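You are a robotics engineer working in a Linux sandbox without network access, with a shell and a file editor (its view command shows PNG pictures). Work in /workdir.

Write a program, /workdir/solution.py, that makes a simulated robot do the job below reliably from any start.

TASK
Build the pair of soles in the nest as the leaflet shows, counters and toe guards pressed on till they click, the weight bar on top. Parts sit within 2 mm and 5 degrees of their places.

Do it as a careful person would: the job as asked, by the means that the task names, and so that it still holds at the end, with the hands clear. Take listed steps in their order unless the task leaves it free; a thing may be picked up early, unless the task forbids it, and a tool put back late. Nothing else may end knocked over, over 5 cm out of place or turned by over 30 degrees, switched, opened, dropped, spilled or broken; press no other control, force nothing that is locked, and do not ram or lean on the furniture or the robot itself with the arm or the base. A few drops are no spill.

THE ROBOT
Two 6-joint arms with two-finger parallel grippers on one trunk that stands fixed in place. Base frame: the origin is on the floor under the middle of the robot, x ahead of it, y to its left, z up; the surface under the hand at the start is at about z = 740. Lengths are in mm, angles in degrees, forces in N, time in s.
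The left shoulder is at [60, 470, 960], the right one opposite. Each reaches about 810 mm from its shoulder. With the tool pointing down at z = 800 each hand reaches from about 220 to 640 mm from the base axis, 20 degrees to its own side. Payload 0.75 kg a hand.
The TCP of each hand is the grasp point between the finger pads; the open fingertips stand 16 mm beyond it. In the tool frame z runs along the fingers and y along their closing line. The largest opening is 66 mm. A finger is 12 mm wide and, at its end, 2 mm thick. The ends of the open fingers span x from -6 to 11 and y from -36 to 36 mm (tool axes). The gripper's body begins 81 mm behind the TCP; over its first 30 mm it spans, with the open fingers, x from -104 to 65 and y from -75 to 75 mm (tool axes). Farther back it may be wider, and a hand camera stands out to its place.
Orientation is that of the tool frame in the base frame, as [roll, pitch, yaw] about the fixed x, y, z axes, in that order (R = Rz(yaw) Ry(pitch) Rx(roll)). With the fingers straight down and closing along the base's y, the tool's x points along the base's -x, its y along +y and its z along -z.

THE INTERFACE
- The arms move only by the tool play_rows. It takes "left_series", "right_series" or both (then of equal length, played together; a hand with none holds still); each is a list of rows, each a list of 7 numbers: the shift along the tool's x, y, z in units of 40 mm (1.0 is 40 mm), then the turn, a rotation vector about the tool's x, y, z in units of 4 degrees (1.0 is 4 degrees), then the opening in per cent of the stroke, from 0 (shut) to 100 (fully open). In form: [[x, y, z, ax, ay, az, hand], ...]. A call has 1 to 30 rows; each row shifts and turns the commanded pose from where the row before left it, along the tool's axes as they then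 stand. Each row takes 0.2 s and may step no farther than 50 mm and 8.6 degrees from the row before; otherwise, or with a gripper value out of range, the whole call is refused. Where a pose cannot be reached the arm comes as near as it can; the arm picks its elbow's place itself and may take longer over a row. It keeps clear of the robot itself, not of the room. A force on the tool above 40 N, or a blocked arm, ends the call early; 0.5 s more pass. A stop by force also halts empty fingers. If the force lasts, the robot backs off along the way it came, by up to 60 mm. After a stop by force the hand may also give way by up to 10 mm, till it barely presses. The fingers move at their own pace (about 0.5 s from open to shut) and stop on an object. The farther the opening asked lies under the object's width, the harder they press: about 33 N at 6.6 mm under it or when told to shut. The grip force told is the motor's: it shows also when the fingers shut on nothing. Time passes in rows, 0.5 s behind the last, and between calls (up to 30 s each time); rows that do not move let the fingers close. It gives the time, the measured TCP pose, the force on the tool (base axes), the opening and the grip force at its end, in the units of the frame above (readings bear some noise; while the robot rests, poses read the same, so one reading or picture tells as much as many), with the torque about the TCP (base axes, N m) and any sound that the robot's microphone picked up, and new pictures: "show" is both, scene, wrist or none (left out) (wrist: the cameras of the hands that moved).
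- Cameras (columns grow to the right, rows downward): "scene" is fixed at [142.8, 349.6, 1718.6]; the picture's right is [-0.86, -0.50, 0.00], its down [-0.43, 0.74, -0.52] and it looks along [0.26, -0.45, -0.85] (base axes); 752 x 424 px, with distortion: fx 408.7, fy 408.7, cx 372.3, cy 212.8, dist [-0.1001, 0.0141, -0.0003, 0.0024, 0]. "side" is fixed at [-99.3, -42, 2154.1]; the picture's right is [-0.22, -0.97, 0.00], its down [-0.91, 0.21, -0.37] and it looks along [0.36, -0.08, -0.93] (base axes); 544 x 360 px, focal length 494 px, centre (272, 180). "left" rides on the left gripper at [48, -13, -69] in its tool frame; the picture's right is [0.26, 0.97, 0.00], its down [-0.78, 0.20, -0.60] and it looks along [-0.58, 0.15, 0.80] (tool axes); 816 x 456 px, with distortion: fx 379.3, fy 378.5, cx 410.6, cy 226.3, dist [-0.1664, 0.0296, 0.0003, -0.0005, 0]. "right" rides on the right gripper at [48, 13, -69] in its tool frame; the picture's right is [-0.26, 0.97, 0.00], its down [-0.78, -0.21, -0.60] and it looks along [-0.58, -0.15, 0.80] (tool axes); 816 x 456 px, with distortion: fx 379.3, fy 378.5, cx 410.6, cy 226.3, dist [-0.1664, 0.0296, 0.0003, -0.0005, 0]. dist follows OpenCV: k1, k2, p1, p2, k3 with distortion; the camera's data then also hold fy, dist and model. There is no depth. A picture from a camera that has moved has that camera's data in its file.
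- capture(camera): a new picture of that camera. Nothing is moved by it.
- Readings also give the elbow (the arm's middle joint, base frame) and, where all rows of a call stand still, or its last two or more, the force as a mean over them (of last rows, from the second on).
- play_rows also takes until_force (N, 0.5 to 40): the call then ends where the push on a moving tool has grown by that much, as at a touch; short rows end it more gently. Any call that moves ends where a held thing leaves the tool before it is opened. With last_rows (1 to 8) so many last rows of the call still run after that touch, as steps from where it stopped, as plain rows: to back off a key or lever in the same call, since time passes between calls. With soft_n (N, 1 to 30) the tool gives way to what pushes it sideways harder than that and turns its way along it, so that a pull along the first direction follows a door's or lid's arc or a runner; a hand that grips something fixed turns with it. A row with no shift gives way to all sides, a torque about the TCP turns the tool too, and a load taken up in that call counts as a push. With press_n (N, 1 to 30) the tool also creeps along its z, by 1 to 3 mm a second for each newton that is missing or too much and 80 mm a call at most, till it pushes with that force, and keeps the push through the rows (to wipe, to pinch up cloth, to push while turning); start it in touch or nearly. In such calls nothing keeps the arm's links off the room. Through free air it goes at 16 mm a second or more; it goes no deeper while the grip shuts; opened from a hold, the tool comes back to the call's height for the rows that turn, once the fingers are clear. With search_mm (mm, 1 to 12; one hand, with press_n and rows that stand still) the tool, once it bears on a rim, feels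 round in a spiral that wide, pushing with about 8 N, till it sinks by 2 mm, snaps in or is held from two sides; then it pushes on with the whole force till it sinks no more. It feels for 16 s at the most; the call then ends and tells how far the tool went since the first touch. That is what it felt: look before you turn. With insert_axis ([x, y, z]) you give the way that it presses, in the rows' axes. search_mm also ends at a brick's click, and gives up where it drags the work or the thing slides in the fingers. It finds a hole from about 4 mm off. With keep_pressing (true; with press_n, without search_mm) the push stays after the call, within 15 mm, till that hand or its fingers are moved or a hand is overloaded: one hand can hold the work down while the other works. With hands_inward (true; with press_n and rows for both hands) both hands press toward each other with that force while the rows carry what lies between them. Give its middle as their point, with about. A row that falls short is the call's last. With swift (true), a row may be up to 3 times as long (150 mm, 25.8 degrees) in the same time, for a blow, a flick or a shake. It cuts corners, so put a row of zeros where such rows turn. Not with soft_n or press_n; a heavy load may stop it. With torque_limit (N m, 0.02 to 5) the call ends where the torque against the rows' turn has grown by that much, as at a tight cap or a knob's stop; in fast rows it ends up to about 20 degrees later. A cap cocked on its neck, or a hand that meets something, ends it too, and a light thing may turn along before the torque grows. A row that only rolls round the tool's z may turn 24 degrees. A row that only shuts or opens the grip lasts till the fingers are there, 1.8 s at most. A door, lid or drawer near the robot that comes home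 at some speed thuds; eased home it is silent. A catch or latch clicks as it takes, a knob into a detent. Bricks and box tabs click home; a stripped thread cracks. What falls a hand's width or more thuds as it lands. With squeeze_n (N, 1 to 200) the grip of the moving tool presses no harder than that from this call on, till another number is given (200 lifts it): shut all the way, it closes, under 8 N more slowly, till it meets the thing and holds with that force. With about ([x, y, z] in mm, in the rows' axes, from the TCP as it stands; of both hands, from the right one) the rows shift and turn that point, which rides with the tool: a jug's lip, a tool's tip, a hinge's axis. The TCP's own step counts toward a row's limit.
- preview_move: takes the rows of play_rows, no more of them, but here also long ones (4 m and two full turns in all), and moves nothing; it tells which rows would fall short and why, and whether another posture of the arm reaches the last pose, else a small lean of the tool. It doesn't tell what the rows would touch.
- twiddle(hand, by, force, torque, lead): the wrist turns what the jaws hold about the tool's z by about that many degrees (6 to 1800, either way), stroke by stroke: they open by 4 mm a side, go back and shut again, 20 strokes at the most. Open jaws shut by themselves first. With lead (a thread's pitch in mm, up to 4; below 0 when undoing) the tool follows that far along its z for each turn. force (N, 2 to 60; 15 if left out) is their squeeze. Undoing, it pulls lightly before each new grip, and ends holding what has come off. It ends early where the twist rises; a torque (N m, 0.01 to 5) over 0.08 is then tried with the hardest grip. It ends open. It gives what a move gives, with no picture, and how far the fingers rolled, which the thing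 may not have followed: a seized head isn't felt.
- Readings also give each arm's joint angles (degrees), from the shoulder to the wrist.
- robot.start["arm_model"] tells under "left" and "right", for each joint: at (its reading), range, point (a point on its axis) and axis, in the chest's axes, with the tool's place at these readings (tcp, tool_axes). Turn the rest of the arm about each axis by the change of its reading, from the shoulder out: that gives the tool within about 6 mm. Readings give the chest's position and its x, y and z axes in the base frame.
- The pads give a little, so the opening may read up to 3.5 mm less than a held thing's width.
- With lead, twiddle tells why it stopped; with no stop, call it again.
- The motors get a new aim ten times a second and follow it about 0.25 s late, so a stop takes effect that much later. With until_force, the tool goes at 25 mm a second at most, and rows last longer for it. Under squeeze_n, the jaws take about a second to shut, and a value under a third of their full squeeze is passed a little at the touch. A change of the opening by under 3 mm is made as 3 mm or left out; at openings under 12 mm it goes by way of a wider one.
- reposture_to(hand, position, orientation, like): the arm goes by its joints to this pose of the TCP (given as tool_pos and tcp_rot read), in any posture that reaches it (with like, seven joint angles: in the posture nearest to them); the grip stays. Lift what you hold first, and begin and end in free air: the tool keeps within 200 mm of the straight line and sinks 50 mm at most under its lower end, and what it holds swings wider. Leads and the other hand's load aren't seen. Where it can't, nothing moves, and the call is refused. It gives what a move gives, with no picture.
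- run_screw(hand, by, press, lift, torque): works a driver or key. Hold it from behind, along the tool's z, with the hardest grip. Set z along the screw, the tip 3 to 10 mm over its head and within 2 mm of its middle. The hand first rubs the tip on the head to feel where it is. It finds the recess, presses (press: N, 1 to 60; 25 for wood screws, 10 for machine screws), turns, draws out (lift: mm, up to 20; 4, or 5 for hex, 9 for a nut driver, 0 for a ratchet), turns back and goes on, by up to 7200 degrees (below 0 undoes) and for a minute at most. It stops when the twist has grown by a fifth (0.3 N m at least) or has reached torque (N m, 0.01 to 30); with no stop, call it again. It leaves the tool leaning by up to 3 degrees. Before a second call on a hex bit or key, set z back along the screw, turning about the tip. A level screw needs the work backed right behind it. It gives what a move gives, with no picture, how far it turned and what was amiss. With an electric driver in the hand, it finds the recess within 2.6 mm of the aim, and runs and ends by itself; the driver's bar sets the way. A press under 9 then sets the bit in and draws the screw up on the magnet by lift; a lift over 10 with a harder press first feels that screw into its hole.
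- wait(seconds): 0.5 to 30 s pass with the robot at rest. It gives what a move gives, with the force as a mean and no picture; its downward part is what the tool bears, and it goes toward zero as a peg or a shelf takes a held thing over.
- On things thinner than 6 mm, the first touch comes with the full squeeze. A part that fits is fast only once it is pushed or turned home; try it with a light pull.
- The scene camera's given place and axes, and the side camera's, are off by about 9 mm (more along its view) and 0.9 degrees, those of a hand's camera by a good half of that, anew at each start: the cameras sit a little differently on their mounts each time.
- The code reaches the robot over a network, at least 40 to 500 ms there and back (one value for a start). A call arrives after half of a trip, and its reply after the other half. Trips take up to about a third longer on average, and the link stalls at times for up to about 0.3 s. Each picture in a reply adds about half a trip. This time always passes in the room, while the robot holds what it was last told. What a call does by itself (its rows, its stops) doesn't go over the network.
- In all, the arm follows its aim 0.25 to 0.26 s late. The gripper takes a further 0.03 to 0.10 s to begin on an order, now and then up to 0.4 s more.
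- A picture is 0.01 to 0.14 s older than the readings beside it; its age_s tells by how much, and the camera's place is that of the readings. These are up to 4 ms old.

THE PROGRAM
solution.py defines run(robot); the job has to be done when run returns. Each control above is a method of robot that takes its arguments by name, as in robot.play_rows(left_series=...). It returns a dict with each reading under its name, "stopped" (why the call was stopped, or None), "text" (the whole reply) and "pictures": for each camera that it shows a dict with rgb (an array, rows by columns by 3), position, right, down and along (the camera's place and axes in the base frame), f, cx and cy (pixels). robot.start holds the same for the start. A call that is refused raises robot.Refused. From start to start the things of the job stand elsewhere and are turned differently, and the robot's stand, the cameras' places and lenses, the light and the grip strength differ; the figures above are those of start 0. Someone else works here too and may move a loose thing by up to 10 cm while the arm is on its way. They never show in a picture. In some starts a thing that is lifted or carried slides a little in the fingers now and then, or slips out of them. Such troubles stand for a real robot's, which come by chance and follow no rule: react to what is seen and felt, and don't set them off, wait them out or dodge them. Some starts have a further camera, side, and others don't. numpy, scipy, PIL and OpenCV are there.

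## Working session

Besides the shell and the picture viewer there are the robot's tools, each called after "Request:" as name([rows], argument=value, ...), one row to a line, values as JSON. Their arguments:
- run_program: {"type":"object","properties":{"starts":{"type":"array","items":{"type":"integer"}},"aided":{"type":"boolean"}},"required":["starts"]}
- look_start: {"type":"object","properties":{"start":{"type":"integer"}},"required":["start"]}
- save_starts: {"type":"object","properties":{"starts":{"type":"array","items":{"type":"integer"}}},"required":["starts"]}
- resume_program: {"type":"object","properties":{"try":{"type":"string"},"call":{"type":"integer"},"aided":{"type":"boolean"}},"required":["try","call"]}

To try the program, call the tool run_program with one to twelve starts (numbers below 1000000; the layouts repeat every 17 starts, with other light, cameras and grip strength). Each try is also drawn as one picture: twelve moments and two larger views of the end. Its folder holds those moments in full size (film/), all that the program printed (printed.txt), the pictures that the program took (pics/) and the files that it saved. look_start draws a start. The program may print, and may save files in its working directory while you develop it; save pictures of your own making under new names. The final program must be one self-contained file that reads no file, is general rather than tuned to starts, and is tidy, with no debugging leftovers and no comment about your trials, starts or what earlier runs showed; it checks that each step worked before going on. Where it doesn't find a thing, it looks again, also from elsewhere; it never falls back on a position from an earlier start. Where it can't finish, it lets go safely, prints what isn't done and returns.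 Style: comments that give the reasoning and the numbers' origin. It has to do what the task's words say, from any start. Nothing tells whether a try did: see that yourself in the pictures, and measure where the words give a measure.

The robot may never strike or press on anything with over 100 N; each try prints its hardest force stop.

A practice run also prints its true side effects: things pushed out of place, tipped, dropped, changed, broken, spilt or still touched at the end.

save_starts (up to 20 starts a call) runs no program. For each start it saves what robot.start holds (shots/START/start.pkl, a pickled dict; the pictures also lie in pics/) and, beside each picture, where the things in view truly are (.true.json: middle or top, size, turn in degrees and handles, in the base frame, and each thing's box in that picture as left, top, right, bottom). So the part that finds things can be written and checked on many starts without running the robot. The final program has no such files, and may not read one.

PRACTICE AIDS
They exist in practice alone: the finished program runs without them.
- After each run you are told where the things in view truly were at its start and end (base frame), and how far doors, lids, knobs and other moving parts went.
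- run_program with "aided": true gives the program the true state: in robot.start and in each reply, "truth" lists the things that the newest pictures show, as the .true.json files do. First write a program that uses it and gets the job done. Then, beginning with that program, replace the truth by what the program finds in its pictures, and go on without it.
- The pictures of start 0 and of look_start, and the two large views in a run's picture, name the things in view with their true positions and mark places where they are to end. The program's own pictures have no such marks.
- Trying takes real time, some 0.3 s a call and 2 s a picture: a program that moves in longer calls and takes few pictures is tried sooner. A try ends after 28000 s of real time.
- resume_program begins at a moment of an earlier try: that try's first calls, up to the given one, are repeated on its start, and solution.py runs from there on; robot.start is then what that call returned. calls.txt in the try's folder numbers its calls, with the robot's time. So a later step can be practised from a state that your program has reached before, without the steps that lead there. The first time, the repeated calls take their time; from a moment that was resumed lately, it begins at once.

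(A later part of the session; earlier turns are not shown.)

```bash
cd /workdir && cat src/c_picture.py src/d_kin.py
```

```text
# ---------------------------------------------------------------- pictures

# Lens and nominal mount of the hand cameras, from the robot's data sheet.
LENS = np.array([[379.3, 0, 410.6], [0, 378.5, 226.3], [0, 0, 1]])
DISTORTION = np.array([-0.1664, 0.0296, 0.0003, -0.0005])
COLUMNS, ROWS = 816, 456

# Colours as (log red/green, log blue/green), with the grey table at zero.
CHROMA = {'tan': (0.41, -0.65), 'teal': (-0.5, -0.04), 'blue': (-0.21, 0.55),
          'orange': (0.70, -0.98), 'red': (1.14, -0.07), 'yellow': (0.21, -1.33)}
FINGER = 255  # the fingers' label in a drawing


def nominal_mount(side):
    y = SIDES[side]
    axes = np.array([[0.256 * y, -0.7758, -0.5766], [0.9667, 0.2053 * y, 0.1528 * y],
                     [0, -0.5966, 0.8025]])
    return frame(rotation(cv2.Rodrigues(axes)[0]), (47.8, -12.7 * y, -69.0))


def project(points):
    """Camera coordinates to pixels. Points far outside the view are held at its border."""
    depth = np.maximum(points[..., 2], 5)
    x, y = np.clip(points[..., 0] / depth, -2, 2), np.clip(points[..., 1] / depth, -1.3, 1.3)
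    k1, k2, p1, p2 = DISTORTION
    r2 = x * x + y * y
    gain = 1 + k1 * r2 + k2 * r2 * r2
    u = x * gain + 2 * p1 * x * y + p2 * (r2 + 2 * x * x)
    v = y * gain + 2 * p2 * x * y + p1 * (r2 + 2 * y * y)
    return np.stack([u, v], -1) * np.diag(LENS)[:2] + LENS[:2, 2]


def onto_level(camera, pixels, z):
    """Where the rays of these pixels meet the level z."""
    plain = cv2.undistortPointsIter(np.array(pixels, float).reshape(-1, 1, 2), LENS, DISTORTION,
                                    None, None, (3, 30, 1e-7)).reshape(-1, 2)
    rays = lift(plain, 1) @ camera[:3, :3].T
    return camera[:3, 3] + rays * ((z - camera[2, 3]) / np.minimum(rays[:, 2:], -0.02))


def in_view(pixels, margin=4):
    return ((pixels > margin) & (pixels < [COLUMNS - margin, ROWS - margin])).all(-1)


def at_pixels(image, pixels):
    index = np.clip(np.rint(pixels).astype(int), 0, [COLUMNS - 1, ROWS - 1])
    return image[index[..., 1], index[..., 0]]


def chroma_of(rgb):
    log = np.log(rgb + 6)  # the offset quiets the noise of dark pixels
    return log[..., ::2] - log[..., 1:2]


def likeness(rgb, look):
    """From 0 to 1, how near the colours are to a coloured look."""
    return np.clip(1.5 - 1.6 * norm(chroma_of(rgb) - CHROMA[look]) / norm(CHROMA[look]), 0, 1)


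def colour_of(look):
    red, blue = np.exp(CHROMA.get(look, (0, 0)))
    return np.array([red, 1, blue]) / norm([red, 1, blue])


def finger_corners(opening, back):
    """Corners (finger, corner, back, xyz) of the tapered fingers, back mm behind their tips."""
    back = np.asarray(back, float)
    inner, outer = opening / 2 - 0.1 + 0.1 * back, opening / 2 + 2.15 + 0.43 * back
    far, near = -1.2 - 0.362 * back, 8.6 + 0.203 * back
    return np.array([[np.c_[x, s * y, 16 - back] for x, y in
                      ((far, inner), (near, inner), (near, outer), (far, outer))] for s in (-1, 1)])


def profiles(image, pixels, normals, reach):
    """The image across each edge point, at half pixels."""
    steps = np.arange(-2 * reach, 2 * reach + 1) / 2
    grid = (pixels[:, None] + normals[:, None] * steps[:, None]).astype('f4')
    return steps, cv2.remap(image, grid[..., 0], grid[..., 1], cv2.INTER_LINEAR,
                            borderMode=cv2.BORDER_REPLICATE)


def best_steps(steps, rgb, weights, gate):
    """The place and strength of the likeliest edge in each profile, near ones preferred.

    An edge is a fall of the colours weighted by weights; gate says how likely it is the right one.
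    """
    steps, falls = steps[6:-6], (rgb[:, 5:-7] - rgb[:, 7:-5]) * weights
    slope, row, top = np.maximum(falls.sum(2), 0), np.arange(len(rgb)), len(steps) - 2
    k = (np.sqrt(slope) * gate * np.exp(-0.4 * (steps / steps[-1]) ** 2)).argmax(1).clip(1, top)
    for _ in range(3):
        k = np.clip(k + (slope[row, k + 1] > slope[row, k]) - (slope[row, k - 1] > slope[row, k]),
                    1, top)
    a, b, c = slope[row, k - 1], slope[row, k], slope[row, k + 1]
    peak = np.clip((a - c) / np.minimum(a - 2 * b + c, -1e-9), -1, 1) / 4
    # The lens blurs light, not grey values, so the bright side bleeds over by up to a pixel.
    ratio = np.log((rgb[row, k + 11] + 6) / (rgb[row, k + 1] + 6)).clip(-1.6, 1.6)
    bleed = 0.55 * np.average(ratio, 1, abs(falls[row, k]) + 1e-6)
    return steps[k] + peak + bleed, b * gate[row, k] * (b >= np.maximum(a, c))


def edge_weights(look, behind):
    """Weights of red, green and blue whose sum falls from a look to the one behind it."""
    if look in CHROMA:
        # Measured square to the background's colour, shadows on the background vanish.
        back = colour_of(behind if behind != look else 'table')
        own = colour_of(look) - back * (back @ colour_of(look))
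        return 2 * own / norm(own)
    if look == 'black' and behind in CHROMA:
        return -edge_weights(behind, 'table')
    return np.full(3, 0.57 if look == 'white' else -0.57)


def edge_cues(rgb, shape, backgrounds):
    """The weights and the gate that pick out a shape's edges in profiles that run outward."""
    look = shape.look
    table = {behind: edge_weights(look, behind) for behind in set(backgrounds)}
    weights = np.array([table[behind] for behind in backgrounds])[:, None]
    if look in CHROMA:
        alike = likeness(rgb, look)  # beyond a rim may lie the thing's own, darker side
        return weights, np.clip(2 * (alike[:, :-12] - alike[:, 12:] * (not shape.by_rims)) - 0.4, 0, 1)
    if look == 'steel':  # it may be brighter or darker than what is behind it
        weights = weights * np.sign((rgb[:, 7:-5] - rgb[:, 5:-7]).sum(2, keepdims=True))
    gate = np.clip(2 - norm(chroma_of(rgb[:, :-12])) / 0.2, 0, 1)
    if look == 'black':  # its edge is the first rise, though a recess's rim beyond may be stronger
        grey = rgb[:, :-12, 1] + 6
        risen = np.maximum.accumulate(grey / np.minimum.accumulate(grey, 1), 1)
        gate *= np.clip((1.35 - risen) / 0.15, 0, 1)
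    return weights, gate


class Edges:
    """Points of a shape paired with the picture's edges."""

    def __init__(self, points, pixels, normals, expected, reach):
        self.points, self.pixels, self.normals, self.expected = points, pixels, normals, expected
        self.scale = max(reach / 4, 0.7)  # misses beyond this many pixels count less and less

    def misses(self, seen):
        """Pixels by which the model, at this pose in the camera's frame, lies off the edges."""
        return ((project(apply(seen, self.points)) - self.pixels) * self.normals).sum(1)

    def hits(self, seen):
        """The number of points found where the model has them, to a pixel or a third of a mm."""
        close = np.maximum(1, LENS[0, 0] / 3 / norm(apply(seen, self.points)))
        miss = self.misses(seen)
        rim = np.clip(np.median(np.r_[miss, 0]), -0.6, 0.6)  # from the camera's own blur
        return int((abs(miss - rim) < close).sum())

    def evidence(self, seen):
        """Normal equations for a twist of the thing."""
        miss, scale = self.misses(seen), self.scale
        slope = np.stack([(self.misses(seen @ shift(*step)) - miss) * 100
                          for step in np.eye(3) / 100], 1)
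        # Blur and shadow make a thing look a little larger or smaller. That unknown rim of about
        # 0.4 px is solved for and dropped, lest it be taken for a change of distance.
        rows = np.c_[slope, np.cross(self.points, slope), np.ones(len(miss))]
        # Neighbouring points err alike, so many of them tell little more than a few dozen.
        weight = 1 / (1 + (miss / scale) ** 2) / (0.25 * scale ** 2 * (1 + len(miss) / 40))
        full, pull = rows.T @ (rows * weight[:, None]), rows.T @ (miss * weight)
        link = full[:6, 6] / (full[6, 6] + 1 / 0.4 ** 2)
        return full[:6, :6] - np.outer(link, full[6, :6]), pull[:6] - link * pull[6]


def white_balance(images):
    """The gains that turn the commonest colour, the table's, to grey."""
    pixels = np.vstack([rgb[::4, ::4].reshape(-1, 3) for rgb in images]).astype('f4')
    pixels = pixels[(pixels.min(1) > 50) & (pixels.max(1) < 240)]
    chroma = np.log(pixels[:, ::2] / pixels[:, 1:2])
    common = np.median(chroma, 0)
    for radius in (0.2, 0.1, 0.05, 0.05):
        common = np.median(chroma[norm(chroma - common) < radius], 0)
    return np.exp([-common[0], 0, -common[1]]).astype('f4')


def find_mount(side, opening, images):
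    """The camera's place on the hand, from the outline of the open fingers.

    In the median of several pictures the room blurs away and the fingers stay sharp.
    """
    image = cv2.GaussianBlur(np.median(images, 0).astype('f4'), (0, 0), 0.7)
    lines, outward = [], []
    for sign, finger in zip((-1, 1), finger_corners(opening, np.linspace(0, 36, 19))):
        lines += [finger[0, 1:], finger[2, 1:], np.linspace(*finger[:2, 0], 10)[1:-1]]
        outward += [(-1, 0, 0)] * 18 + [(1, sign, 0)] * 18 + [(0, 0, 1)] * 8
    points, along = np.vstack(lines), np.vstack([np.gradient(line, axis=0) for line in lines])

    def outline(seen):
        pixels = project(apply(seen, points))
        normals = (project(apply(seen, points + along / 100)) - pixels)[:, ::-1] * [1, -1]
        out = project(apply(seen, points + np.divide(outward, 100))) - pixels
        return pixels, normals * (np.sign((normals * out).sum(1)) / norm(normals))[:, None]

    nominal = inverse(nominal_mount(side))
    grid = np.mgrid[-12:13, -12:13, -26:27:2].reshape(3, -1).T  # some 4 times the mounts' scatter
    pixels, normals = project(apply(nominal, points) + grid[:, None]), outline(nominal)[1]
    log = np.log(image.mean(2) + 10)
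    contrast = at_pixels(log, pixels + 5 * normals) - at_pixels(log, pixels - 5 * normals)
    seen = shift(*grid[contrast.clip(-0.5, 0.8).sum(1).argmax()]) @ nominal
    prior = np.diag(spread(8, 0.35) ** -2)
    for reach in (12, 8, 5, 3, 3):
        pixels, normals = outline(seen)
        place, strength = best_steps(*profiles(image, pixels, normals, reach + 3), -0.57,
                                     np.ones((len(points), 4 * reach + 1)))
        found = (strength > 6) & in_view(pixels)
        edges = Edges(points[found], (pixels + normals * place[:, None])[found], normals[found],
                      len(points), reach)
        for _ in range(3):
            weight, pull = edges.evidence(seen)
            pull = pull + prior @ to_twist(inverse(nominal) @ seen)
            seen = seen @ from_twist(-np.linalg.solve(weight + prior, pull))
    return inverse(seen)


class Picture:
    """A hand camera's picture with the arm's readings at that moment."""

    def __init__(self, arm, rgb, joints, opening):
        self.side, self.mount, self.joints, self.opening = arm.side, arm.mount, joints, opening
        self.wobble, self.found, self.ignored = np.zeros(6), {}, set()
        self.fingers = np.zeros((ROWS, COLUMNS), 'u1')
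        for corners in finger_corners(self.opening, np.arange(0, 66, 4)):
            pixels = project(apply(inverse(self.mount), corners)).astype('i4')
            for k in range(pixels.shape[1] - 1):
                cv2.fillConvexPoly(self.fingers, cv2.convexHull(pixels[:, k:k + 2].reshape(-1, 2)),
                                   FINGER)
        self.fingers = cv2.dilate(self.fingers, np.ones((5, 5)))
        self.blind = self.fingers.copy()  # where it is no use searching for parts
        self.image = cv2.GaussianBlur((rgb * arm.balance).astype('f4'), (0, 0), 0.7)

    def table_grey(self):
        pixels = self.image[::8, ::8][self.fingers[::8, ::8] == 0]
        return np.percentile(np.r_[pixels[norm(chroma_of(pixels)) < 0.08, 1], 140], 65)

    def draw(self, camera, scene):
        """Labels of the scene's (thing, pose) pairs: twice their number from 1, plus 1 on top faces.

        The camera looks down, so painting the slices from low to high hides what is behind.
        """
        cuts = []
        for number, (thing, pose) in enumerate(scene, 1):
            seen = inverse(camera) @ pose
            pixels = project(apply(seen, thing.shape.cloud))
            if not in_view(pixels, -10).any() or seen[2, 3] < -thing.shape.radius:
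                continue
            pixels, first = np.rint(pixels * 8).astype('i4'), 0
            for z, contours, top in thing.shape.slices:
                ends = first + np.cumsum([0] + [len(c) for c in contours])
                cuts.append((pose[2, 3] + z, 2 * number + int(top),
                             [pixels[a:b] for a, b in zip(ends, ends[1:])]))
                first = ends[-1]
        labels = np.zeros((ROWS, COLUMNS), 'u1')
        for _, label, polygons in sorted(cuts, key=lambda cut: cut[0]):
            cv2.fillPoly(labels, polygons, label, shift=3)
        return labels | self.fingers

    def edges(self, camera, scene, labels, index, reach):
        """Looks for one thing's visible edges within reach pixels of where the scene has them."""
        shape, seen, number = scene[index][0].shape, inverse(camera) @ scene[index][1], index + 1
        points = apply(seen, shape.edge)
        pixels = project(points)
        along = project(points + shape.along @ seen[:3, :3].T / 100) - pixels
        normals = along[..., ::-1] * [1, -1] / (norm(along)[..., None] + 1e-12)
        sides = [at_pixels(labels, pixels + normals * step) for step in (-1.9, 1.9)]
        own = [(s == 2 * number + 1) if shape.by_rims else (s // 2 == number) for s in sides]
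        normals *= (own[0] * 1 - own[1])[..., None]
        beyond = np.einsum('nkc,nkjc->nkj', normals, pixels[:, None] - pixels[:, :, None]).max(2)
        inside, outside = (at_pixels(labels, pixels + normals * step) for step in (-3.5, 3.5))
        # Far or grazing views of an edge, and edges next to a finger, are left out.
        keep = ((own[0] != own[1]) & (beyond < 0.05) & in_view(pixels) & (norm(points) < 520)
                & (-points @ camera[2, :3] > 0.42 * norm(points))
                & (inside != FINGER) & (outside != FINGER))
        looks = np.array(['table'] + [thing.shape.look for thing, _ in scene] + [''] * FINGER)
        if shape.look == 'black':  # its top is the plate's grey; only its sides stand out there
            keep &= (looks[outside // 2] != 'plate') | (shape.edge[..., 2] == 0)
        keep &= keep.cumsum(1) <= 1 + (shape.edge.shape[1] > 2)
        if not keep.any():
            return Edges(np.zeros((0, 3)), np.zeros((0, 2)), np.zeros((0, 2)), 0, reach)
        pixels, normals = pixels[keep], normals[keep]
        steps, rgb = profiles(self.image, pixels, normals, reach + 3)
        place, strength = best_steps(steps, rgb, *edge_cues(rgb, shape, looks[outside[keep] // 2]))
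        pixels = pixels + normals * place[:, None]
        found = (strength > 4) & (at_pixels(self.fingers, pixels) == 0)
        return Edges(shape.edge[keep][found], pixels[found], normals[found], len(found), reach)


# ---------------------------------------------------------------- kinematics

def read_pose(reply, side):
    roll, pitch, yaw = np.radians(reply[side + '_tcp_rot'])
    turn = rotation([0, 0, yaw]) @ rotation([0, pitch, 0]) @ rotation([roll, 0, 0])
    return frame(turn, reply[side + '_tool_pos'])


def about_y(angle):
    c, s = np.cos(angle), np.sin(angle)
    return np.array([[c, 0, s], [0, 1, 0], [-s, 0, c]])


def about_z(angle):
    c, s = np.cos(angle), np.sin(angle)
    return np.array([[c, -s, 0], [s, c, 0], [0, 0, 1]])


class Linkage:
    """An arm as its motors read it: waist, shoulder, elbow and a wrist of three meeting axes."""

    def __init__(self, start, side):
        model = start['arm_model'][side]
        points = np.array(model['point'])
        upper = points[3] - points[1]
        self.shoulder = points[1] + start['chest position']
        self.upper, self.fore = norm(upper), norm(points[5] - points[3])
        self.hand = norm(model['tcp'] - points[5])
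        # The upper arm is cranked, and leans by that much where the shoulder reads zero.
        rise = points[5] - points[3]
        self.crank = (np.arccos(rise[2] / self.fore) - np.arccos(upper @ rise / self.upper / self.fore)
                      - model['at'][1] * DEG)
        self.low, self.high = np.radians(model['range'])[[0, 1, 3, 4, 5, 6]].T

    def elbow_and_wrist(self, q):
        waist = about_z(q[0])
        elbow = self.shoulder + self.upper * waist @ about_y(q[1] + self.crank)[:, 2]
        return elbow, elbow + self.fore * waist @ about_y(q[1] + q[2])[:, 2]

    def pose(self, q):
        turn = about_z(q[0]) @ about_y(q[1] + q[2]) @ about_z(q[3]) @ about_y(q[4]) @ about_z(q[5])
        return frame(turn, self.elbow_and_wrist(q)[1] + self.hand * turn[:, 2])

    def solve(self, pose):
        """The joints for a pose, with the elbow up and the wrist bent down; None out of reach."""
        x, y, z = pose[:3, 3] - self.hand * pose[:3, 2] - self.shoulder
        cosine = (x * x + y * y + z * z - self.upper ** 2 - self.fore ** 2) / (
            2 * self.upper * self.fore)
        if abs(cosine) > 1:
            return None
        bend = np.arccos(cosine)
        rise = np.arctan2(np.hypot(x, y), z) - np.arctan2(self.fore * np.sin(bend),
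                                                          self.upper + self.fore * cosine)
        waist = np.arctan2(y, x)
        rest = (about_z(waist) @ about_y(rise + bend)).T @ pose[:3, :3]
        return np.array([waist, rise - self.crank, bend + self.crank,
                         np.arctan2(rest[1, 2], rest[0, 2]), np.arccos(np.clip(rest[2, 2], -1, 1)),
                         np.arctan2(rest[2, 1], -rest[2, 0])])


class Calibration:
    """How the true hand differs from the readings: a twist of the arm's base, zero errors of
    joints 2 to 5, and a twist of the hand. Those of joints 1 and 6 are part of the twists."""

    SPREAD = np.r_[spread((8, 8, 3), (0.4, 0.4, 1.5)), np.array([0.5, 0.5, 3, 2]) * DEG,
                   spread((0.7, 0.7, 1), (0.25, 0.25, 4))]

    def __init__(self, linkage):
        self.linkage, self.value, self.prior = linkage, np.zeros(16), np.zeros(16)

    def parts(self, value):
        shoulder = self.linkage.shoulder
        return (shift(*shoulder) @ from_twist(value[:6]) @ shift(*-shoulder),
                np.r_[0, value[6:10], 0], from_twist(value[10:]))

    def hand(self, joints, change=0.0):
        base, zero, tool = self.parts(self.value + change)
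        return base @ self.linkage.pose(joints + zero) @ tool

    def joints(self, hand):
        base, zero, tool = self.parts(self.value)
        joints = self.linkage.solve(inverse(base) @ hand @ inverse(tool))
        return None if joints is None else wrap(joints - zero)

    def slopes(self, joints):
        back = inverse(self.hand(joints))
        return np.array([to_twist(back @ self.hand(joints, d)) for d in np.eye(16) / 1e4]).T * 1e4

    def offset(self):
        return self.value - self.prior

    def correct(self, step):
        self.value = self.value + step
```

```bash
cd /workdir && cat src/e_map.py src/f_arm.py
```

```text
# ---------------------------------------------------------------- the map

class Thing:
    """A thing and its estimated pose: value is in the room, or in the hand while it is held."""

    def __init__(self, name, pose=np.eye(4)):
        self.name, self.shape = name, SHAPES[name]
        self.kind = name.removeprefix('left ').removeprefix('right ')
        self.foot = name.split()[0] if name != self.kind else None
        self.value = self.prior = pose
        self.holder = self.grasp = None  # the arm that holds it, and how

    @property
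    def freedom(self):
        """Scales the deviations of its pose: a round thing's yaw can't be seen, and is held still."""
        return np.r_[np.ones(5), 1 if period_of(self.kind) > 1 else 0.01]

    @property
    def pose(self):
        return self.holder.hand @ self.value if self.holder else self.value

    def offset(self):
        return to_twist(inverse(self.prior) @ self.value)

    def correct(self, step):
        self.value = self.value @ from_twist(step)


class Map:
    """Both arms' calibrations and all things' poses, estimated together from picture edges.

    It is a Kalman filter whose update is iterated: fit() moves the values to suit some pictures
    and the priors, commit() makes the result the new priors.
    """

    WOBBLE = spread(0.3, 0.08)  # what the calibration leaves unexplained in a single picture

    def __init__(self, calibrations):
        self.calibrations, self.things, self.slots = calibrations, [], {}
        self.covariance = self.posterior = np.zeros((0, 0))
        for calibration in calibrations.values():
            self.reset(calibration, Calibration.SPREAD)

    def reset(self, node, deviation):
        """Forgets what is known of a node but its value, which is now known to this deviation."""
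        if node not in self.slots:
            self.slots[node] = len(self.covariance) + np.arange(len(deviation))
            self.covariance = np.pad(self.covariance, (0, len(deviation)))
        slot = self.slots[node]
        self.covariance[slot] = self.covariance[:, slot] = 0
        self.covariance[slot, slot] = deviation ** 2
        node.prior = node.value

    def loosen(self, thing, deviation):
        self.covariance[self.slots[thing], self.slots[thing]] += (deviation * thing.freedom) ** 2

    def put(self, thing, value, deviation, holder=None):
        if thing not in self.things:
            self.things.append(thing)
        thing.value, thing.holder, thing.shape = value, holder, SHAPES[thing.name]
        self.reset(thing, deviation * thing.freedom)

    def forget(self, thing):
        thing.value, thing.holder, thing.shape = thing.pose, None, SHAPES[thing.name]
        if thing in self.things:
            self.things.remove(thing)
        self.reset(thing, spread(1, 1))

    def hand(self, picture):
        return self.calibrations[picture.side].hand(picture.joints) @ from_twist(picture.wobble)

    def camera(self, picture):
        return self.hand(picture) @ picture.mount

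    def cameras(self, pictures):
        return [self.camera(picture) for picture in pictures]

    def seen(self, picture, thing):
        """The thing's pose in the camera's frame."""
        if thing.holder and thing.holder.side == picture.side:
            return inverse(picture.mount) @ thing.value
        return inverse(self.camera(picture)) @ thing.pose

    def match(self, picture, reach, only=None):
        """Pairs things with edges. reach is in pixels, one number or a function of the thing."""
        camera = self.camera(picture)
        scene = [(thing, camera @ self.seen(picture, thing)) for thing in self.things]
        labels = picture.draw(camera, scene)
        for number, (thing, _) in enumerate(scene):
            if (only is None or thing in only) and thing not in picture.ignored:
                pixels = reach(thing) if callable(reach) else reach
                picture.found[thing] = picture.edges(camera, scene, labels, number, pixels)

    def step(self, pictures):
        """One Gauss-Newton step on all values and on each picture's wobble."""
        size = len(self.covariance)
        matrix = np.zeros((size + 6 * len(pictures),) * 2)
        matrix[:size, :size] = np.linalg.inv(self.covariance)
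        offsets = np.concatenate([node.offset() for node in self.slots])
        vector = np.r_[matrix[:size, :size] @ offsets,
                       np.concatenate([p.wobble / self.WOBBLE ** 2 for p in pictures])]
        for k, picture in enumerate(pictures):
            calibration, own = self.calibrations[picture.side], size + 6 * k + np.arange(6)
            matrix[own, own] += self.WOBBLE ** -2
            of_hand = np.c_[calibration.slopes(picture.joints), np.eye(6)]
            for thing, edges in picture.found.items():
                if len(edges.points) < 6 or thing in picture.ignored:
                    continue
                seen, slopes, slot = self.seen(picture, thing), np.eye(6), self.slots[thing]
                if not thing.holder:
                    slopes = np.c_[slopes, -adjoint(inverse(picture.mount @ seen)) @ of_hand]
                    slot = np.r_[slot, self.slots[calibration], own]
                weight, pull = edges.evidence(seen)
                matrix[np.ix_(slot, slot)] += slopes.T @ weight @ slopes
                vector[slot] += slopes.T @ pull
        posterior = np.linalg.inv(matrix)
        step = -posterior @ vector
        self.posterior = (posterior + posterior.T)[:size, :size] / 2
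        for node, slot in self.slots.items():
            node.correct(step[slot])
        for picture, change in zip(pictures, step[size:].reshape(-1, 6)):
            picture.wobble = picture.wobble + change

    def fit(self, pictures, reaches, only=None):
        for reach in reaches:
            for picture in pictures:
                self.match(picture, reach, only)
            self.step(pictures)
            self.step(pictures)

    def commit(self):
        self.covariance = self.posterior.copy()
        for node in self.slots:
            node.prior = node.value

    def settle(self, thing, level):
        """Takes it as known that a thing lies flat on a level, which corrects the rest as well."""
        slot, pose = self.slots[thing][2:5], thing.pose
        off = to_twist(inverse(flat(*pose[:2, 3], level, yaw_of(pose))) @ pose)[2:5]
        gain = self.covariance[:, slot] @ np.linalg.inv(
            self.covariance[np.ix_(slot, slot)] + np.diag(spread(0.15, 0.05)[2:5] ** 2))
        for node, own in self.slots.items():
            node.correct(-gain[own] @ off)
        self.posterior = self.covariance - gain @ self.covariance[slot]
        self.commit()

    def revert(self, pictures):
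        for picture in pictures:
            picture.wobble = np.zeros(6)
        for node in self.slots:
            node.value = node.prior

    def support(self, pictures, thing):
        """How many of the thing's edge points the pictures confirm, and how many they should."""
        pairs = [(p.found[thing], self.seen(p, thing)) for p in pictures if thing in p.found]
        return sum(e.hits(seen) for e, seen in pairs), sum(e.expected for e, _ in pairs)


# ---------------------------------------------------------------- an arm

STROKE = 66.0
DOWN = np.diag([-1.0, 1, -1])
TIP = np.array([2.5, 0, 16])  # middle of the fingers' ends, in the tool's frame
# The gripper's body from the data sheet, and the camera that stands out of it.
BODY = np.vstack([np.mgrid[-104:65:7j, -75:75:7j, -111:-81:2j].reshape(3, -1).T,
                  np.mgrid[-45:45:3j, -45:45:3j, -200:-140:3j].reshape(3, -1).T,
                  [(x, y, z) for x, z in ((65, -56), (32, -81)) for y in (-35, 0, 35)]])
# The corners of the gripper that the robot keeps off its own body, as preview_move shows.
HULL = np.array([(-104, 0, -81), (34, 0, -56), (34, 0, -81), (0, 75, -81), (0, -75, -81)]
                + [(x, sign * y, z) for x in (-10, 12) for sign in (-1, 1)
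                   for y, z in ((36, 16), (40, -22), (48, -56))])


class Setback(Exception):
    """A step did not work out; the part is looked for and tried anew."""


def hand_pose(at, heading=0.0, pitch=0.0):
    """The hand with its fingers down, closing along a level line, and leaning about that line.

    At heading 0 the camera looks ahead, and a positive pitch points the fingers ahead too.
    """
    return frame(about_z(heading) @ DOWN @ about_y(-pitch), at)


def heading_of(hand):
    return np.arctan2(-hand[0, 1], hand[1, 1])


def raised(pose, height):
    return shift(z=height) @ pose


class Arm:
    """Moves one arm through poses of the map, and takes its pictures.

    Friction holds each joint still within a band round what it is sent. So a moving joint is sent
    ahead by half that band, and back into its middle at the end, lest it creep on. What is
    still left after a descent, mostly the sag, is kept as the joints' bias.
    """

    # Measured per joint: the swing that frees it from sticking, how its stops then scatter,
    # and its spring in N mm per radian.
    SWING = np.array([0.65, 0, 1.0, 1.3, 1.3, 2.0]) * DEG
    SCATTER = np.array([0.09, 0, 0.17, 0.15, 0.18, 0.22]) * DEG
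    SPRING = np.array([43, 265, 227, 12, 45, 10]) * 1000.0

    def __init__(self, robot, side):
        self.robot, self.side, self.linkage = robot, side, Linkage(robot.start, side)
        self.calibration = Calibration(self.linkage)
        self.mount, self.balance = nominal_mount(side), np.ones(3, 'f4')
        self.grip = STROKE  # the opening last asked for
        self.bias, self.usual_bias = np.zeros(6), np.zeros(6)
        self.snapped = False
        self.barred = []  # joints at which the arm fell short
        self.read(robot.start)
        self.aim = self.sent = self.joints
        self.command = self.reading

    def read(self, reply):
        self.reading, self.reply = read_pose(reply, self.side), reply
        self.joints = self.linkage.solve(self.reading)
        self.opening, self.squeeze = reply[self.side + '_width'], reply[self.side + '_grasp_force']
        self.push = reply[self.side + '_force'][2]
        self.snapped |= 'heard: snap' in reply.get('text', '')

    def trust_reading(self, moved=True):
        """Takes the place where the free hand has come to rest as the one it was aimed at."""
        if self.push > 14:  # in free air, friction shows as up to 7 N
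            raise Setback('the hand bears on something')
        self.aim, self.bias = self.joints, np.clip(self.sent - self.joints, -2 * DEG, 2 * DEG)
        self.usual_bias += 0.4 * moved * (self.bias - self.usual_bias)  # evens out the scatter

    @property
    def hand(self):
        return self.calibration.hand(self.joints)

    def bearing(self, hand):
        return np.arctan2(*(hand[:3, 3] - self.linkage.shoulder)[1::-1])

    def solve(self, hand, spare=8 * DEG):
        """The joints for a pose, or None unless each has some range to spare.

        A nearly straight elbow is avoided too, since the arm can't correct outward from there.
        """
        joints = self.calibration.joints(hand)
        if (joints is None or joints[2] - self.linkage.crank < min(5 * spare, 20 * DEG)
                or (joints < self.linkage.low + spare).any()
                or (joints > self.linkage.high - spare).any()):
            return None
        hull, margin = apply(self.linkage.pose(joints), HULL), spare / DEG
        # The base stands behind x = 200 and below z = 832, a tapering pedestal under the shoulder.
        on_base = (hull[:, ::2] - margin < (200, 832)).all(1)
        on_pedestal = (norm(hull[:, :2] - self.linkage.shoulder[:2]) - margin
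                       < np.interp(hull[:, 2], (850, 1000), (130, 75)))
        barred = spare > 2 * DEG and any(abs(joints - bad).max() < 8 * DEG for bad in self.barred)
        return None if barred or (on_base | on_pedestal).any() else joints

    def slopes(self, joints, points):
        """How these points of the hand move with each joint: (joint, point, xyz) in mm per radian."""
        here = apply(self.calibration.hand(joints), points)
        return np.array([apply(self.calibration.hand(joints + step), points) - here
                         for step in np.eye(6) / 1e4]) * 1e4

    def give(self, joints, force):
        """How far the joints' springs must be wound for the fingertips to push straight down."""
        return -force * self.slopes(joints, TIP[None])[:, 0, 2] / self.SPRING

    def between(self, start, end, pace):
        """Poses along a straight line, at most pace mm and 7.5 degrees apart.

        The hand turns the way round that the wrist's range allows, and a held part stays level.
        """
        first, last_ = (self.bearing(p) + wrap(heading_of(p) - self.bearing(p)) for p in (start, end))
        lean = about_z(-first) @ start[:3, :3]
        change = to_twist(frame(lean.T @ about_z(-last_) @ end[:3, :3]))[3:]
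        way = end[:3, 3] - start[:3, 3]
        count = int(max(norm(way) / pace, np.hypot(last_ - first, norm(change)) / (7.5 * DEG))) + 1
        return [frame(about_z(first + t * (last_ - first)) @ lean @ rotation(t * change),
                      start[:3, 3] + t * way) for t in np.arange(1, count + 1) / count]

    def line(self, hands, pace=36):
        """Poses from the present aim through these ones."""
        corners = [self.calibration.hand(self.aim), *hands]
        return [pose for a, b in zip(corners, corners[1:]) for pose in self.between(a, b, pace)]

    def band(self, joints):
        """Half the band of each joint, as measured; the shoulder's grows with the arm's leverage."""
        wrist = self.linkage.elbow_and_wrist(joints)[1] - self.linkage.shoulder
        shoulder = np.interp(norm(wrist[:2]), (250, 600), (0.45, 1.0))
        return np.array([0.14, shoulder, 0.27, 0.19, 0.3, 0.28]) * DEG

    def send(self, targets, grip=None, show=False, **options):
        """Sends the joints through these targets, a row or more each."""
        self.grip = self.grip if grip is None else grip
        rows = []
        for self.sent in targets:
            goal = self.linkage.pose(self.sent)
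            whole = to_twist(inverse(self.command) @ goal)
            for left in range(int(max(norm(whole[:3]) / 49, norm(whole[3:]) / (8.5 * DEG))) + 1, 0, -1):
                step = to_twist(inverse(self.command) @ goal) / left
                self.command = self.command @ from_twist(step)
                step = step / spread(40, 4) * (abs(step) > 1e-9)
                rows.append([*map(float, step), min(100.0, float(100 * self.grip / STROKE))])
        for first in range(0, len(rows), 30):
            pictured = {'show': 'wrist'} if show and first + 30 >= len(rows) else {}
            self.read(self.robot.play_rows(**{self.side + '_series': rows[first:first + 30]},
                                           **pictured, **options))
            short = 'out of reach' in self.reply['text']
            if short or self.reply['stopped']:
                self.barred += [self.joints] * short
                self.aim = self.sent = self.joints  # the robot now commands the measured pose
                self.command = self.reading
                raise Setback(self.reply['stopped'] or 'the arm fell short')

    def drive(self, aims, **options):
        """Takes the joints through these angles, and leaves them at rest."""
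        steps = np.diff([self.aim, *aims], axis=0)
        targets = [aim + self.bias + self.band(aim) * np.clip(step / (0.1 * DEG), -1, 1)
                   for aim, step in zip(aims, steps)]
        self.send([*targets, targets[-1], aims[-1] + self.bias], **options)
        self.aim = aims[-1]

    def play(self, hands, **options):
        aims = [self.solve(hand, 0.0) for hand in hands]
        if any(aim is None for aim in aims):
            raise Setback('a pose is out of reach')
        self.drive(aims, **options)

    def set_grip(self, opening, **options):
        self.send([self.sent], opening, **options)

    def move(self, *hands, **options):
        """Moves through free air."""
        self.play(self.line(hands), **options)

    def land(self, *hands, drop=20, **options):
        """Moves through free air, and comes down on the last pose from drop mm above it."""
        self.bias = self.usual_bias.copy()
        self.play(self.line([*hands[:-1], raised(hands[-1], drop)])
                  + [raised(hands[-1], drop * share) for share in (0.8, 0.45, 0.15, 0)], **options)
        self.trust_reading()

    def lower(self, goal, **options):
        """Comes straight down from a landing, 4 mm a row."""
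        self.play(self.line([goal], 4), **options)

    def dip(self, level):
        """Lowers the TCP to a level by the shoulder alone, which adds no sideways scatter.

        Gives whether it got there. 4 mm sent and not gone are a push of some 5 N.
        """
        slope = self.slopes(self.joints, np.zeros((1, 3)))[1, 0, 2]
        left = self.hand[2, 3] - level + 4
        while left > 0.1 and self.hand[2, 3] > level + 0.6:
            step = min(max(0.85 * (self.hand[2, 3] - level), 1.2), left)
            self.drive([self.aim - np.eye(6)[1] * step / slope])
            left -= step
            note('   dip', self.hand[2, 3] - level, self.push)
        return self.hand[2, 3] <= level + 0.6

    def true_up(self, goal, points, height, tolerance, dip=0.0):
        """Brings these points of the hand over where the goal has them, height mm up, give or take 2.

        A landing scatters by a mm or two, and a joint that is sent a small step either sticks or
        jumps. So a joint is swung back and forth instead, anew until it stops well, and the
        others are left alone, since each one that moves adds its scatter. The aim allows for
        the slant of a dip by that many mm that is to follow. Gives whether the hand had to move.
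        """
        wanted = apply(raised(goal, height), points)
        for attempt in range(20):
            error, slopes = wanted - apply(self.hand, points), self.slopes(self.joints, points)
            slant = (dip > 0) * slopes[1] * [1, 1, 0] / -slopes[1, :, 2].mean()  # per mm of dip
            low = error[:, 2].max()
            error = (error - slant * (dip - low)) * [1, 1, 0]
            miss = norm(error).max()
            note('   servo', error.mean(0)[:2], miss, -low)
            if abs(low) > 2 or miss > 4 + norm(points - points.mean(0)).max() / 50:
                self.land(raised(goal, height), drop=12)
            elif miss < tolerance + 0.03 * attempt:
                return attempt > 0
            else:
                change = self.fewest_joints(slopes, error + [0, 0, low])
                swung = change != 0
                target = np.where(swung, self.joints + change + self.usual_bias, self.sent)
                edge = target + swung * self.band(self.joints)
                self.send([edge - self.SWING * swung, edge, edge, target])
                self.trust_reading(swung)
        raise Setback('the hand does not settle')

    def fewest_joints(self, slopes, error):
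        """The change of those few joints that leave the least error, their own scatter included."""
        slopes, error = (slopes * [1, 1, 0.25]).reshape(6, -1).T, error * [1, 1, 0.25]  # height matters less
        options = []
        for count in (1, 2, 3):
            for chosen in map(list, itertools.combinations((0, 2, 3, 4, 5), count)):
                # A hand that tilts by a degree counts like an error of 0.3 mm.
                rows = np.vstack([slopes[:, chosen], np.eye(count) * 17 * len(error) ** 0.5])
                wanted = np.r_[error.ravel(), np.zeros(count)]
                change = np.zeros(6)
                change[chosen] = np.linalg.lstsq(rows, wanted, rcond=None)[0]
                options.append((((rows @ change[chosen] - wanted) ** 2).sum()
                                + ((slopes * self.SCATTER)[:, chosen] ** 2).sum() / 2, change))
        return min(options, key=lambda option: option[0])[1]

    def press(self, most):
        """Pushes straight down, 5 N harder each time up to most or to a snap, and eases off again."""
        start, give = self.aim, self.give(self.joints, 1.0)
        for force in range(10, most + 1, 5):
            self.drive([start + give * (force - 2.5), start + give * force])
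            note('   press', force, self.reply[self.side + '_force'], self.hand[:3, 3], self.snapped)
            if self.snapped or self.push > 31:  # the robot stops at 40 N
                break
        self.drive([start + give * force / 2, self.joints])

    def snapshot(self):
        """The newest picture with the readings that go with it."""
        pictures = self.reply.get('pictures') or {}
        if self.side not in pictures:
            pictures = self.robot.capture(camera=self.side)['pictures']
        return pictures[self.side]['rgb'], self.joints, self.opening
```

```bash
cd /workdir && cat src/g_find.py src/h_room.py
```

```text
# ---------------------------------------------------------------- finding things

def relief(cue, valid, soft, blur=2.5):
    """From -1 to 1, how the cue stands out from its near surroundings."""
    around = cv2.GaussianBlur(cue * valid, (0, 0), blur) / (cv2.GaussianBlur(valid, (0, 0), blur) + 1e-6)
    return np.tanh((cue - around) / soft) * valid


def shank_coloured(rgb, picture):
    """A shank is 0.4 times as bright as the table, and more where it glints; cloth is far darker."""
    grey = rgb[..., 1] / picture.table_grey()
    return (grey > 0.2) & (grey < 0.72) & (norm(chroma_of(rgb)) < 0.17)


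def from_above(image, picture, camera, cells, level):
    """An image's values at these cells of a level, and where the picture shows them well."""
    points = apply(inverse(camera), lift(cells.reshape(-1, 2), level)).reshape(len(cells), -1, 3)
    pixels = project(points).astype('f4')
    valid = (in_view(pixels) & (at_pixels(picture.blind, pixels) == 0)
             & (norm(points) < 2.1 * (camera[2, 3] - level)))
    return cv2.remap(image, pixels[..., 0], pixels[..., 1], cv2.INTER_LINEAR), valid.astype('f4')


def outline_peaks(cue, cells, thing, contours, level, count, fitting=None):
    """(score, pose) where a thing's outline correlates best with a cue seen from above."""
    step = cells[0, 1, 0] - cells[0, 0, 0]
    half = int(thing.shape.radius / step) + 7
    best, best_yaw = np.zeros_like(cue), np.zeros_like(cue)
    for yaw in np.arange(0, period_of(thing.kind), 2 * step / thing.shape.radius):
        mask = np.zeros((8 * half + 4,) * 2, 'u1')
        polygons = [np.rint((c @ about_z(-yaw)[:2, :2] / step + half) * 4 + 1.5).astype('i4')
                    for c in contours]
        if thing.shape.look == 'steel':
            cv2.polylines(mask, polygons, True, 255, 7)
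        else:
            cv2.fillPoly(mask, polygons, 255)
        mask = cv2.resize(mask, None, fx=0.25, fy=0.25, interpolation=cv2.INTER_AREA).astype('f4')
        template = mask - cv2.GaussianBlur(mask, (0, 0), 2.5)
        score = cv2.filter2D(cue, -1, template / abs(template).sum(), borderType=cv2.BORDER_CONSTANT)
        if fitting is not None:
            score *= cv2.filter2D(fitting, -1, mask / mask.sum()) > 0.6
        best_yaw[score > best] = yaw
        best = np.maximum(best, score)
    peaks = np.argwhere((best == cv2.dilate(best, np.ones((7, 7)))) & (best > 0.1))
    return [(best[peak], flat(*cells[peak], level, best_yaw[peak]))
            for peak in sorted(map(tuple, peaks), key=lambda peak: -best[peak])[:count]]


def candidates(picture, camera, thing, level):
    """Poses on a level at which one picture may show the thing."""
    shape, look = thing.shape, thing.shape.look
    step = np.clip(shape.radius / 20, 1.2, 3)
    z, contours, _ = shape.slices[len(shape.slices) // 3] if look == 'blue' else next(
        cut for cut in shape.slices if cut[2])
    cells = np.mgrid[:720:step, :720:step].transpose(2, 1, 0) + camera[:2, 3] + 200 * camera[:2, 2] - 360
    rgb, valid = from_above(picture.image, picture, camera, cells, level + z)
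    grey, wanted = np.log(rgb.mean(2) + 10), valid > 0
    if look in CHROMA:
        alike = likeness(rgb, look).astype('f4')
        cue, wanted = relief(alike, valid, 0.15), valid * alike > 0.6
    elif look == 'steel':  # it mirrors the light or the dark, so only its edges are sure
        cue = relief(np.minimum(np.hypot(*np.gradient(grey)), 0.06), cv2.erode(valid, None), 0.02)
    else:
        cue = relief((grey if look == 'white' else -grey) - 0.6 * norm(chroma_of(rgb)), valid, 0.08)
    if wanted.sum() < 30:
        return []
    near = tuple(slice(max(0, k.min() - 20), k.max() + 20) for k in wanted.nonzero())
    return [pose for score, pose in outline_peaks(cue[near], cells[near], thing, contours, level, 5)
            if score > 0.15]


def shank_candidates(views, thing, levels, known):
    """Poses at which the pictures, laid over each other on one of the levels, may show a shank.

    On the nest's plate only its sides stand out, and too faintly for any one picture.
    """
    cells = np.mgrid[-760:760:1.4, 180:780:1.4][::-1].transpose(1, 2, 0)  # the arms' reach
    sums = np.zeros((len(levels), *cells.shape[:2], 3), 'f4')
    for picture, camera in views:
        # The outlines of known things and of black cloth would drown a faint shank.
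        labels = picture.draw(camera, [(other, other.pose) for other in known])
        black = (picture.image[..., 1] < 0.2 * picture.table_grey()).astype('u1')
        labels[cv2.morphologyEx(black, cv2.MORPH_OPEN, np.ones((9, 9))) > 0] = 1
        valid = (cv2.morphologyEx(labels, cv2.MORPH_GRADIENT, np.ones((5, 5))) == 0).astype('f4')
        dark = -np.log(picture.image.mean(2) + 10) - 0.6 * norm(chroma_of(picture.image))
        for label in np.unique(labels):
            dark[labels == label] -= np.median(dark[labels == label])
        layers = np.dstack([relief(dark, valid, 0.08, 4), valid,
                            valid * shank_coloured(picture.image, picture)])
        near = tuple(slice(k.min(), k.max()) for k in (norm(cells - camera[:2, 3]) < 450).nonzero())
        for total, level in zip(sums, levels):
            values, shown = from_above(layers, picture, camera, cells[near], level)
            weight = (250 / norm(cells[near] - camera[:2, 3]).clip(250)) ** 2
            total[near] += values * (shown * weight)[..., None]
    return [pose for (cue, weight, fitting), level in zip(np.moveaxis(sums, 3, 1), levels)
            for _, pose in outline_peaks(cue / (weight + 0.3), cells, thing, thing.shape.slices[0][1],
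                                         level, 60, (fitting + 0.01) / (weight + 0.01))]


class Sighting:
    """A thing fitted from a first guess to (picture, camera) pairs, among the things already known."""

    def __init__(self, views, thing, guess, deviation, known):
        self.pose, self.edges, self.hits, self.worth = guess, {}, 0, 0.0
        near = [(other, other.pose) for other in known if other is not thing and norm(
            other.pose[:2, 3] - guess[:2, 3]) < other.shape.radius + thing.shape.radius + 20]
        prior, size = np.diag((deviation * thing.freedom) ** -2), len(thing.shape.edge)
        for share in (1, 0.8, 0.6, 0.4, 0, 0):
            scene = [(thing, self.pose)] + near
            labels = [picture.draw(camera, scene) for picture, camera in views]
            for (picture, camera), drawn in zip(views, labels):
                reach = share * min(16, thing.shape.radius * 160 / norm((camera - guess)[:3, 3]))
                self.edges[picture] = picture.edges(camera, scene, drawn, 0, max(3, round(reach)))
            if sum(len(edges.points) for edges in self.edges.values()) < 0.2 * size * len(views):
                return
            for _ in range(2):
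                weight, pull = map(sum, zip(*(self.edges[picture].evidence(inverse(camera) @ self.pose)
                                              for picture, camera in views)))
                pull = pull + prior @ to_twist(inverse(guess) @ self.pose)
                self.pose = self.pose @ from_twist(-np.linalg.solve(weight + prior, pull))
        self.hits = sum(self.edges[picture].hits(inverse(camera) @ self.pose) for picture, camera in views)
        expected = sum(edges.expected for edges in self.edges.values())
        share = self.hits / max(expected, 0.6 * size * len(views))
        self.worth = share ** 4
        if thing.kind == 'shank':  # any two parallel edges make up two thirds of its outline
            self.worth = (len(views) - 0.5) * np.clip((share - 0.67) / 0.23, 0, 1)
        if thing.kind in RECESS:
            self.worth *= np.median([self.face_fits(thing, picture, drawn == 3)
                                     for (picture, _), drawn in zip(views, labels)])

    @staticmethod
    def face_fits(thing, picture, top):
        """Nuts and prints can have a small part's outline, but not its even face."""
        face = picture.image[cv2.erode(top.astype('u1'), None) > 0]
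        if not len(face) or (thing.kind == 'shank' and not shank_coloured(np.median(face, 0), picture)):
            return 0.0
        dark, bright = np.percentile(face.max(1), [15, 85])
        return np.clip((0.3 - np.log((bright + 10) / (dark + 10))) / 0.12, 0, 1)


def views_of(point, views, count=6):
    """The nearest of the views that show a point."""
    shown = []
    for picture, camera in views:
        seen = apply(inverse(camera), point)
        if in_view(project(seen), 20) and not at_pixels(picture.blind, project(seen)) and norm(seen) < 450:
            shown.append((norm(seen), (picture, camera)))
    return [view for _, view in sorted(shown, key=lambda pair: pair[0])[:count]]


def sightings(views, thing, above, known):
    """Groups of sightings that agree on a place, each with its best one first."""
    if thing.kind == 'shank':  # it may lie on or against anything
        guesses = shank_candidates(views, thing, TABLE + above + np.array([1, 6, 11.5]), known)
        found = [Sighting(shown, thing, guess, spread((3, 3, 4), 15), known)
                 for guess in guesses if (shown := views_of(guess[:3, 3], views))]
    else:
        level = TABLE + above + {'nest': 8, 'insole': 10}.get(thing.kind, 0)
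        # The nest comes before the arms' errors, of up to 6 degrees, are known.
        deviation = spread(8, 4) if thing.kind == 'nest' else spread(
            (5, 5, 3 + above / 3), (1.5 + above / 3,) * 2 + (10,))
        found = [Sighting([view], thing, guess, deviation, known)
                 for view in views for guess in candidates(*view, thing, level)]
    groups, period = [], period_of(thing.kind)
    for sighting in sorted(found, key=lambda s: -s.worth):
        if sighting.worth < 0.04:
            break
        group = next((g for g in groups if norm(g[0].pose[:2, 3] - sighting.pose[:2, 3])
                      < 12 + thing.shape.radius / 5), None)
        if group is None:
            groups.append([sighting])
        elif (abs(wrap(yaw_of(group[0].pose) - yaw_of(sighting.pose), period)) < 0.3
              and not any(other.edges.keys() & sighting.edges.keys() for other in group)):
            group.append(sighting)
    return groups

# ---------------------------------------------------------------- free space

CELL = 2.0
CELLS = np.mgrid[100:900:CELL, -800:800:CELL].transpose(1, 2, 0)


def at_cells(grid, points):
    index = np.rint((points[..., :2] - CELLS[0, 0]) / CELL).astype(int)
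    index = np.clip(index, 0, np.subtract(grid.shape, 1))
    return grid[index[..., 0], index[..., 1]]


def heights(things):
    """The height of these things over each cell of the table."""
    grid = np.full(CELLS.shape[:2], TABLE, 'f4')
    cuts = []
    for thing in things:
        for z, contours, _ in [(0, [thing.shape.outline[:, :2]], False), *thing.shape.slices]:
            contours = [apply(thing.pose, lift(c, z)) for c in contours]
            cuts.append((contours[0][:, 2].mean(), contours))
    for z, contours in sorted(cuts, key=lambda cut: cut[0]):
        polygons = [np.rint((c[:, 1::-1] - CELLS[0, 0, ::-1]) / CELL * 8).astype('i4')
                    for c in contours]
        cv2.fillPoly(grid, polygons, float(z), shift=3)
    return grid


def grown(grid, margin):
    size = 2 * round(margin / CELL) + 1
    return cv2.dilate(grid, cv2.getStructuringElement(cv2.MORPH_ELLIPSE, (size, size)))


def finger_points(opening):
    corners = finger_corners(opening, [0, 3, 6, 10, 15, 20, 27, 35, 45, 60, 80])
    corners[..., 0] -= 2.3 * (corners[..., 0] < 0)  # the pads reach past the visible far edge
    return np.vstack([(corners + share * (np.roll(corners, 1, 1) - corners)).reshape(-1, 3)
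                      for share in (0, 0.33, 0.67)])


def footprint(thing, pose):
    """Points all over the underside of a thing at a pose."""
    outline = thing.shape.outline
    shares = [1] if thing.kind in WALLS else np.linspace(0.05, 1, 8)
    return apply(pose, np.vstack([outline * share for share in shares]))


def gap(points, others):
    """The distance of each point from the nearest other one, seen from above."""
    return cKDTree(others[:, :2]).query(points[:, :2])[0]


class Leaflet:
    """The board behind the nest: A3 in a frame, leaning back by 31 degrees from its lower edge."""

    HALF, HEIGHT, LEAN = 215.0, 262.0, 0.6

    def __init__(self, pictures, cameras, nest_pose):
        # Its paper is warmer in colour than the table; the edges are where that contrast is best.
        warmth = [np.clip(chroma_of(picture.image) @ [1, -1], 0, 0.2) for picture in pictures]

        def contrast(pose, points, inward):
            total = 0
            for picture, camera, image in zip(pictures, cameras, warmth):
                pair = project(apply(inverse(camera) @ pose, [points + inward, points - inward]))
                seen = (in_view(pair) & (at_pixels(picture.fingers, pair) == 0)).all(0)
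                total += [1, -1] @ at_pixels(image, pair) @ seen
            return total

        foot = np.linspace((0, -150, 0), (0, 150, 0), 30)
        ahead = nest_pose @ shift(z=TABLE - POCKET_FLOOR)
        self.pose = max((ahead @ flat(x, 0, 0, yaw * DEG) for x in range(180, 380, 3)
                         for yaw in range(-12, 13, 2)), key=lambda p: contrast(p, foot, [6, 0, 0]))
        side = np.outer(np.linspace(5, 150, 20), [self.LEAN, 0, 1])
        out = np.repeat([(0, 1, 0), (0, -1, 0)], 20, 0)
        self.pose = max((self.pose @ shift(y=y) for y in range(-120, 121, 3)), key=lambda p: contrast(
            p, np.vstack([side, side]) + self.HALF * out, -5 * out))

    def blot_out(self, picture, camera):
        """Keeps the search off the printed parts, which begin 20 mm up the board."""
        corners = [(self.LEAN * z, self.HALF * y, z) for y, z in (
            (1, 20), (-1, 20), (-1, self.HEIGHT), (1, self.HEIGHT), (1, 20))]
        border = np.vstack([np.linspace(a, b, 20) for a, b in zip(corners, corners[1:])])
        border = apply(inverse(camera) @ self.pose, border)
        if border[:, 2].max() > 50:
            cv2.fillPoly(picture.blind, [project(border[border[:, 2] > 50]).astype('i4')], 255)

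    def touches(self, points, margin):
        x, y, z = apply(inverse(self.pose), points).T
        return bool(((abs(y) < self.HALF + margin) & (z < self.HEIGHT + margin)
                     & (x > self.LEAN * z - margin) & (x < self.LEAN * self.HEIGHT + 40)).any())
```

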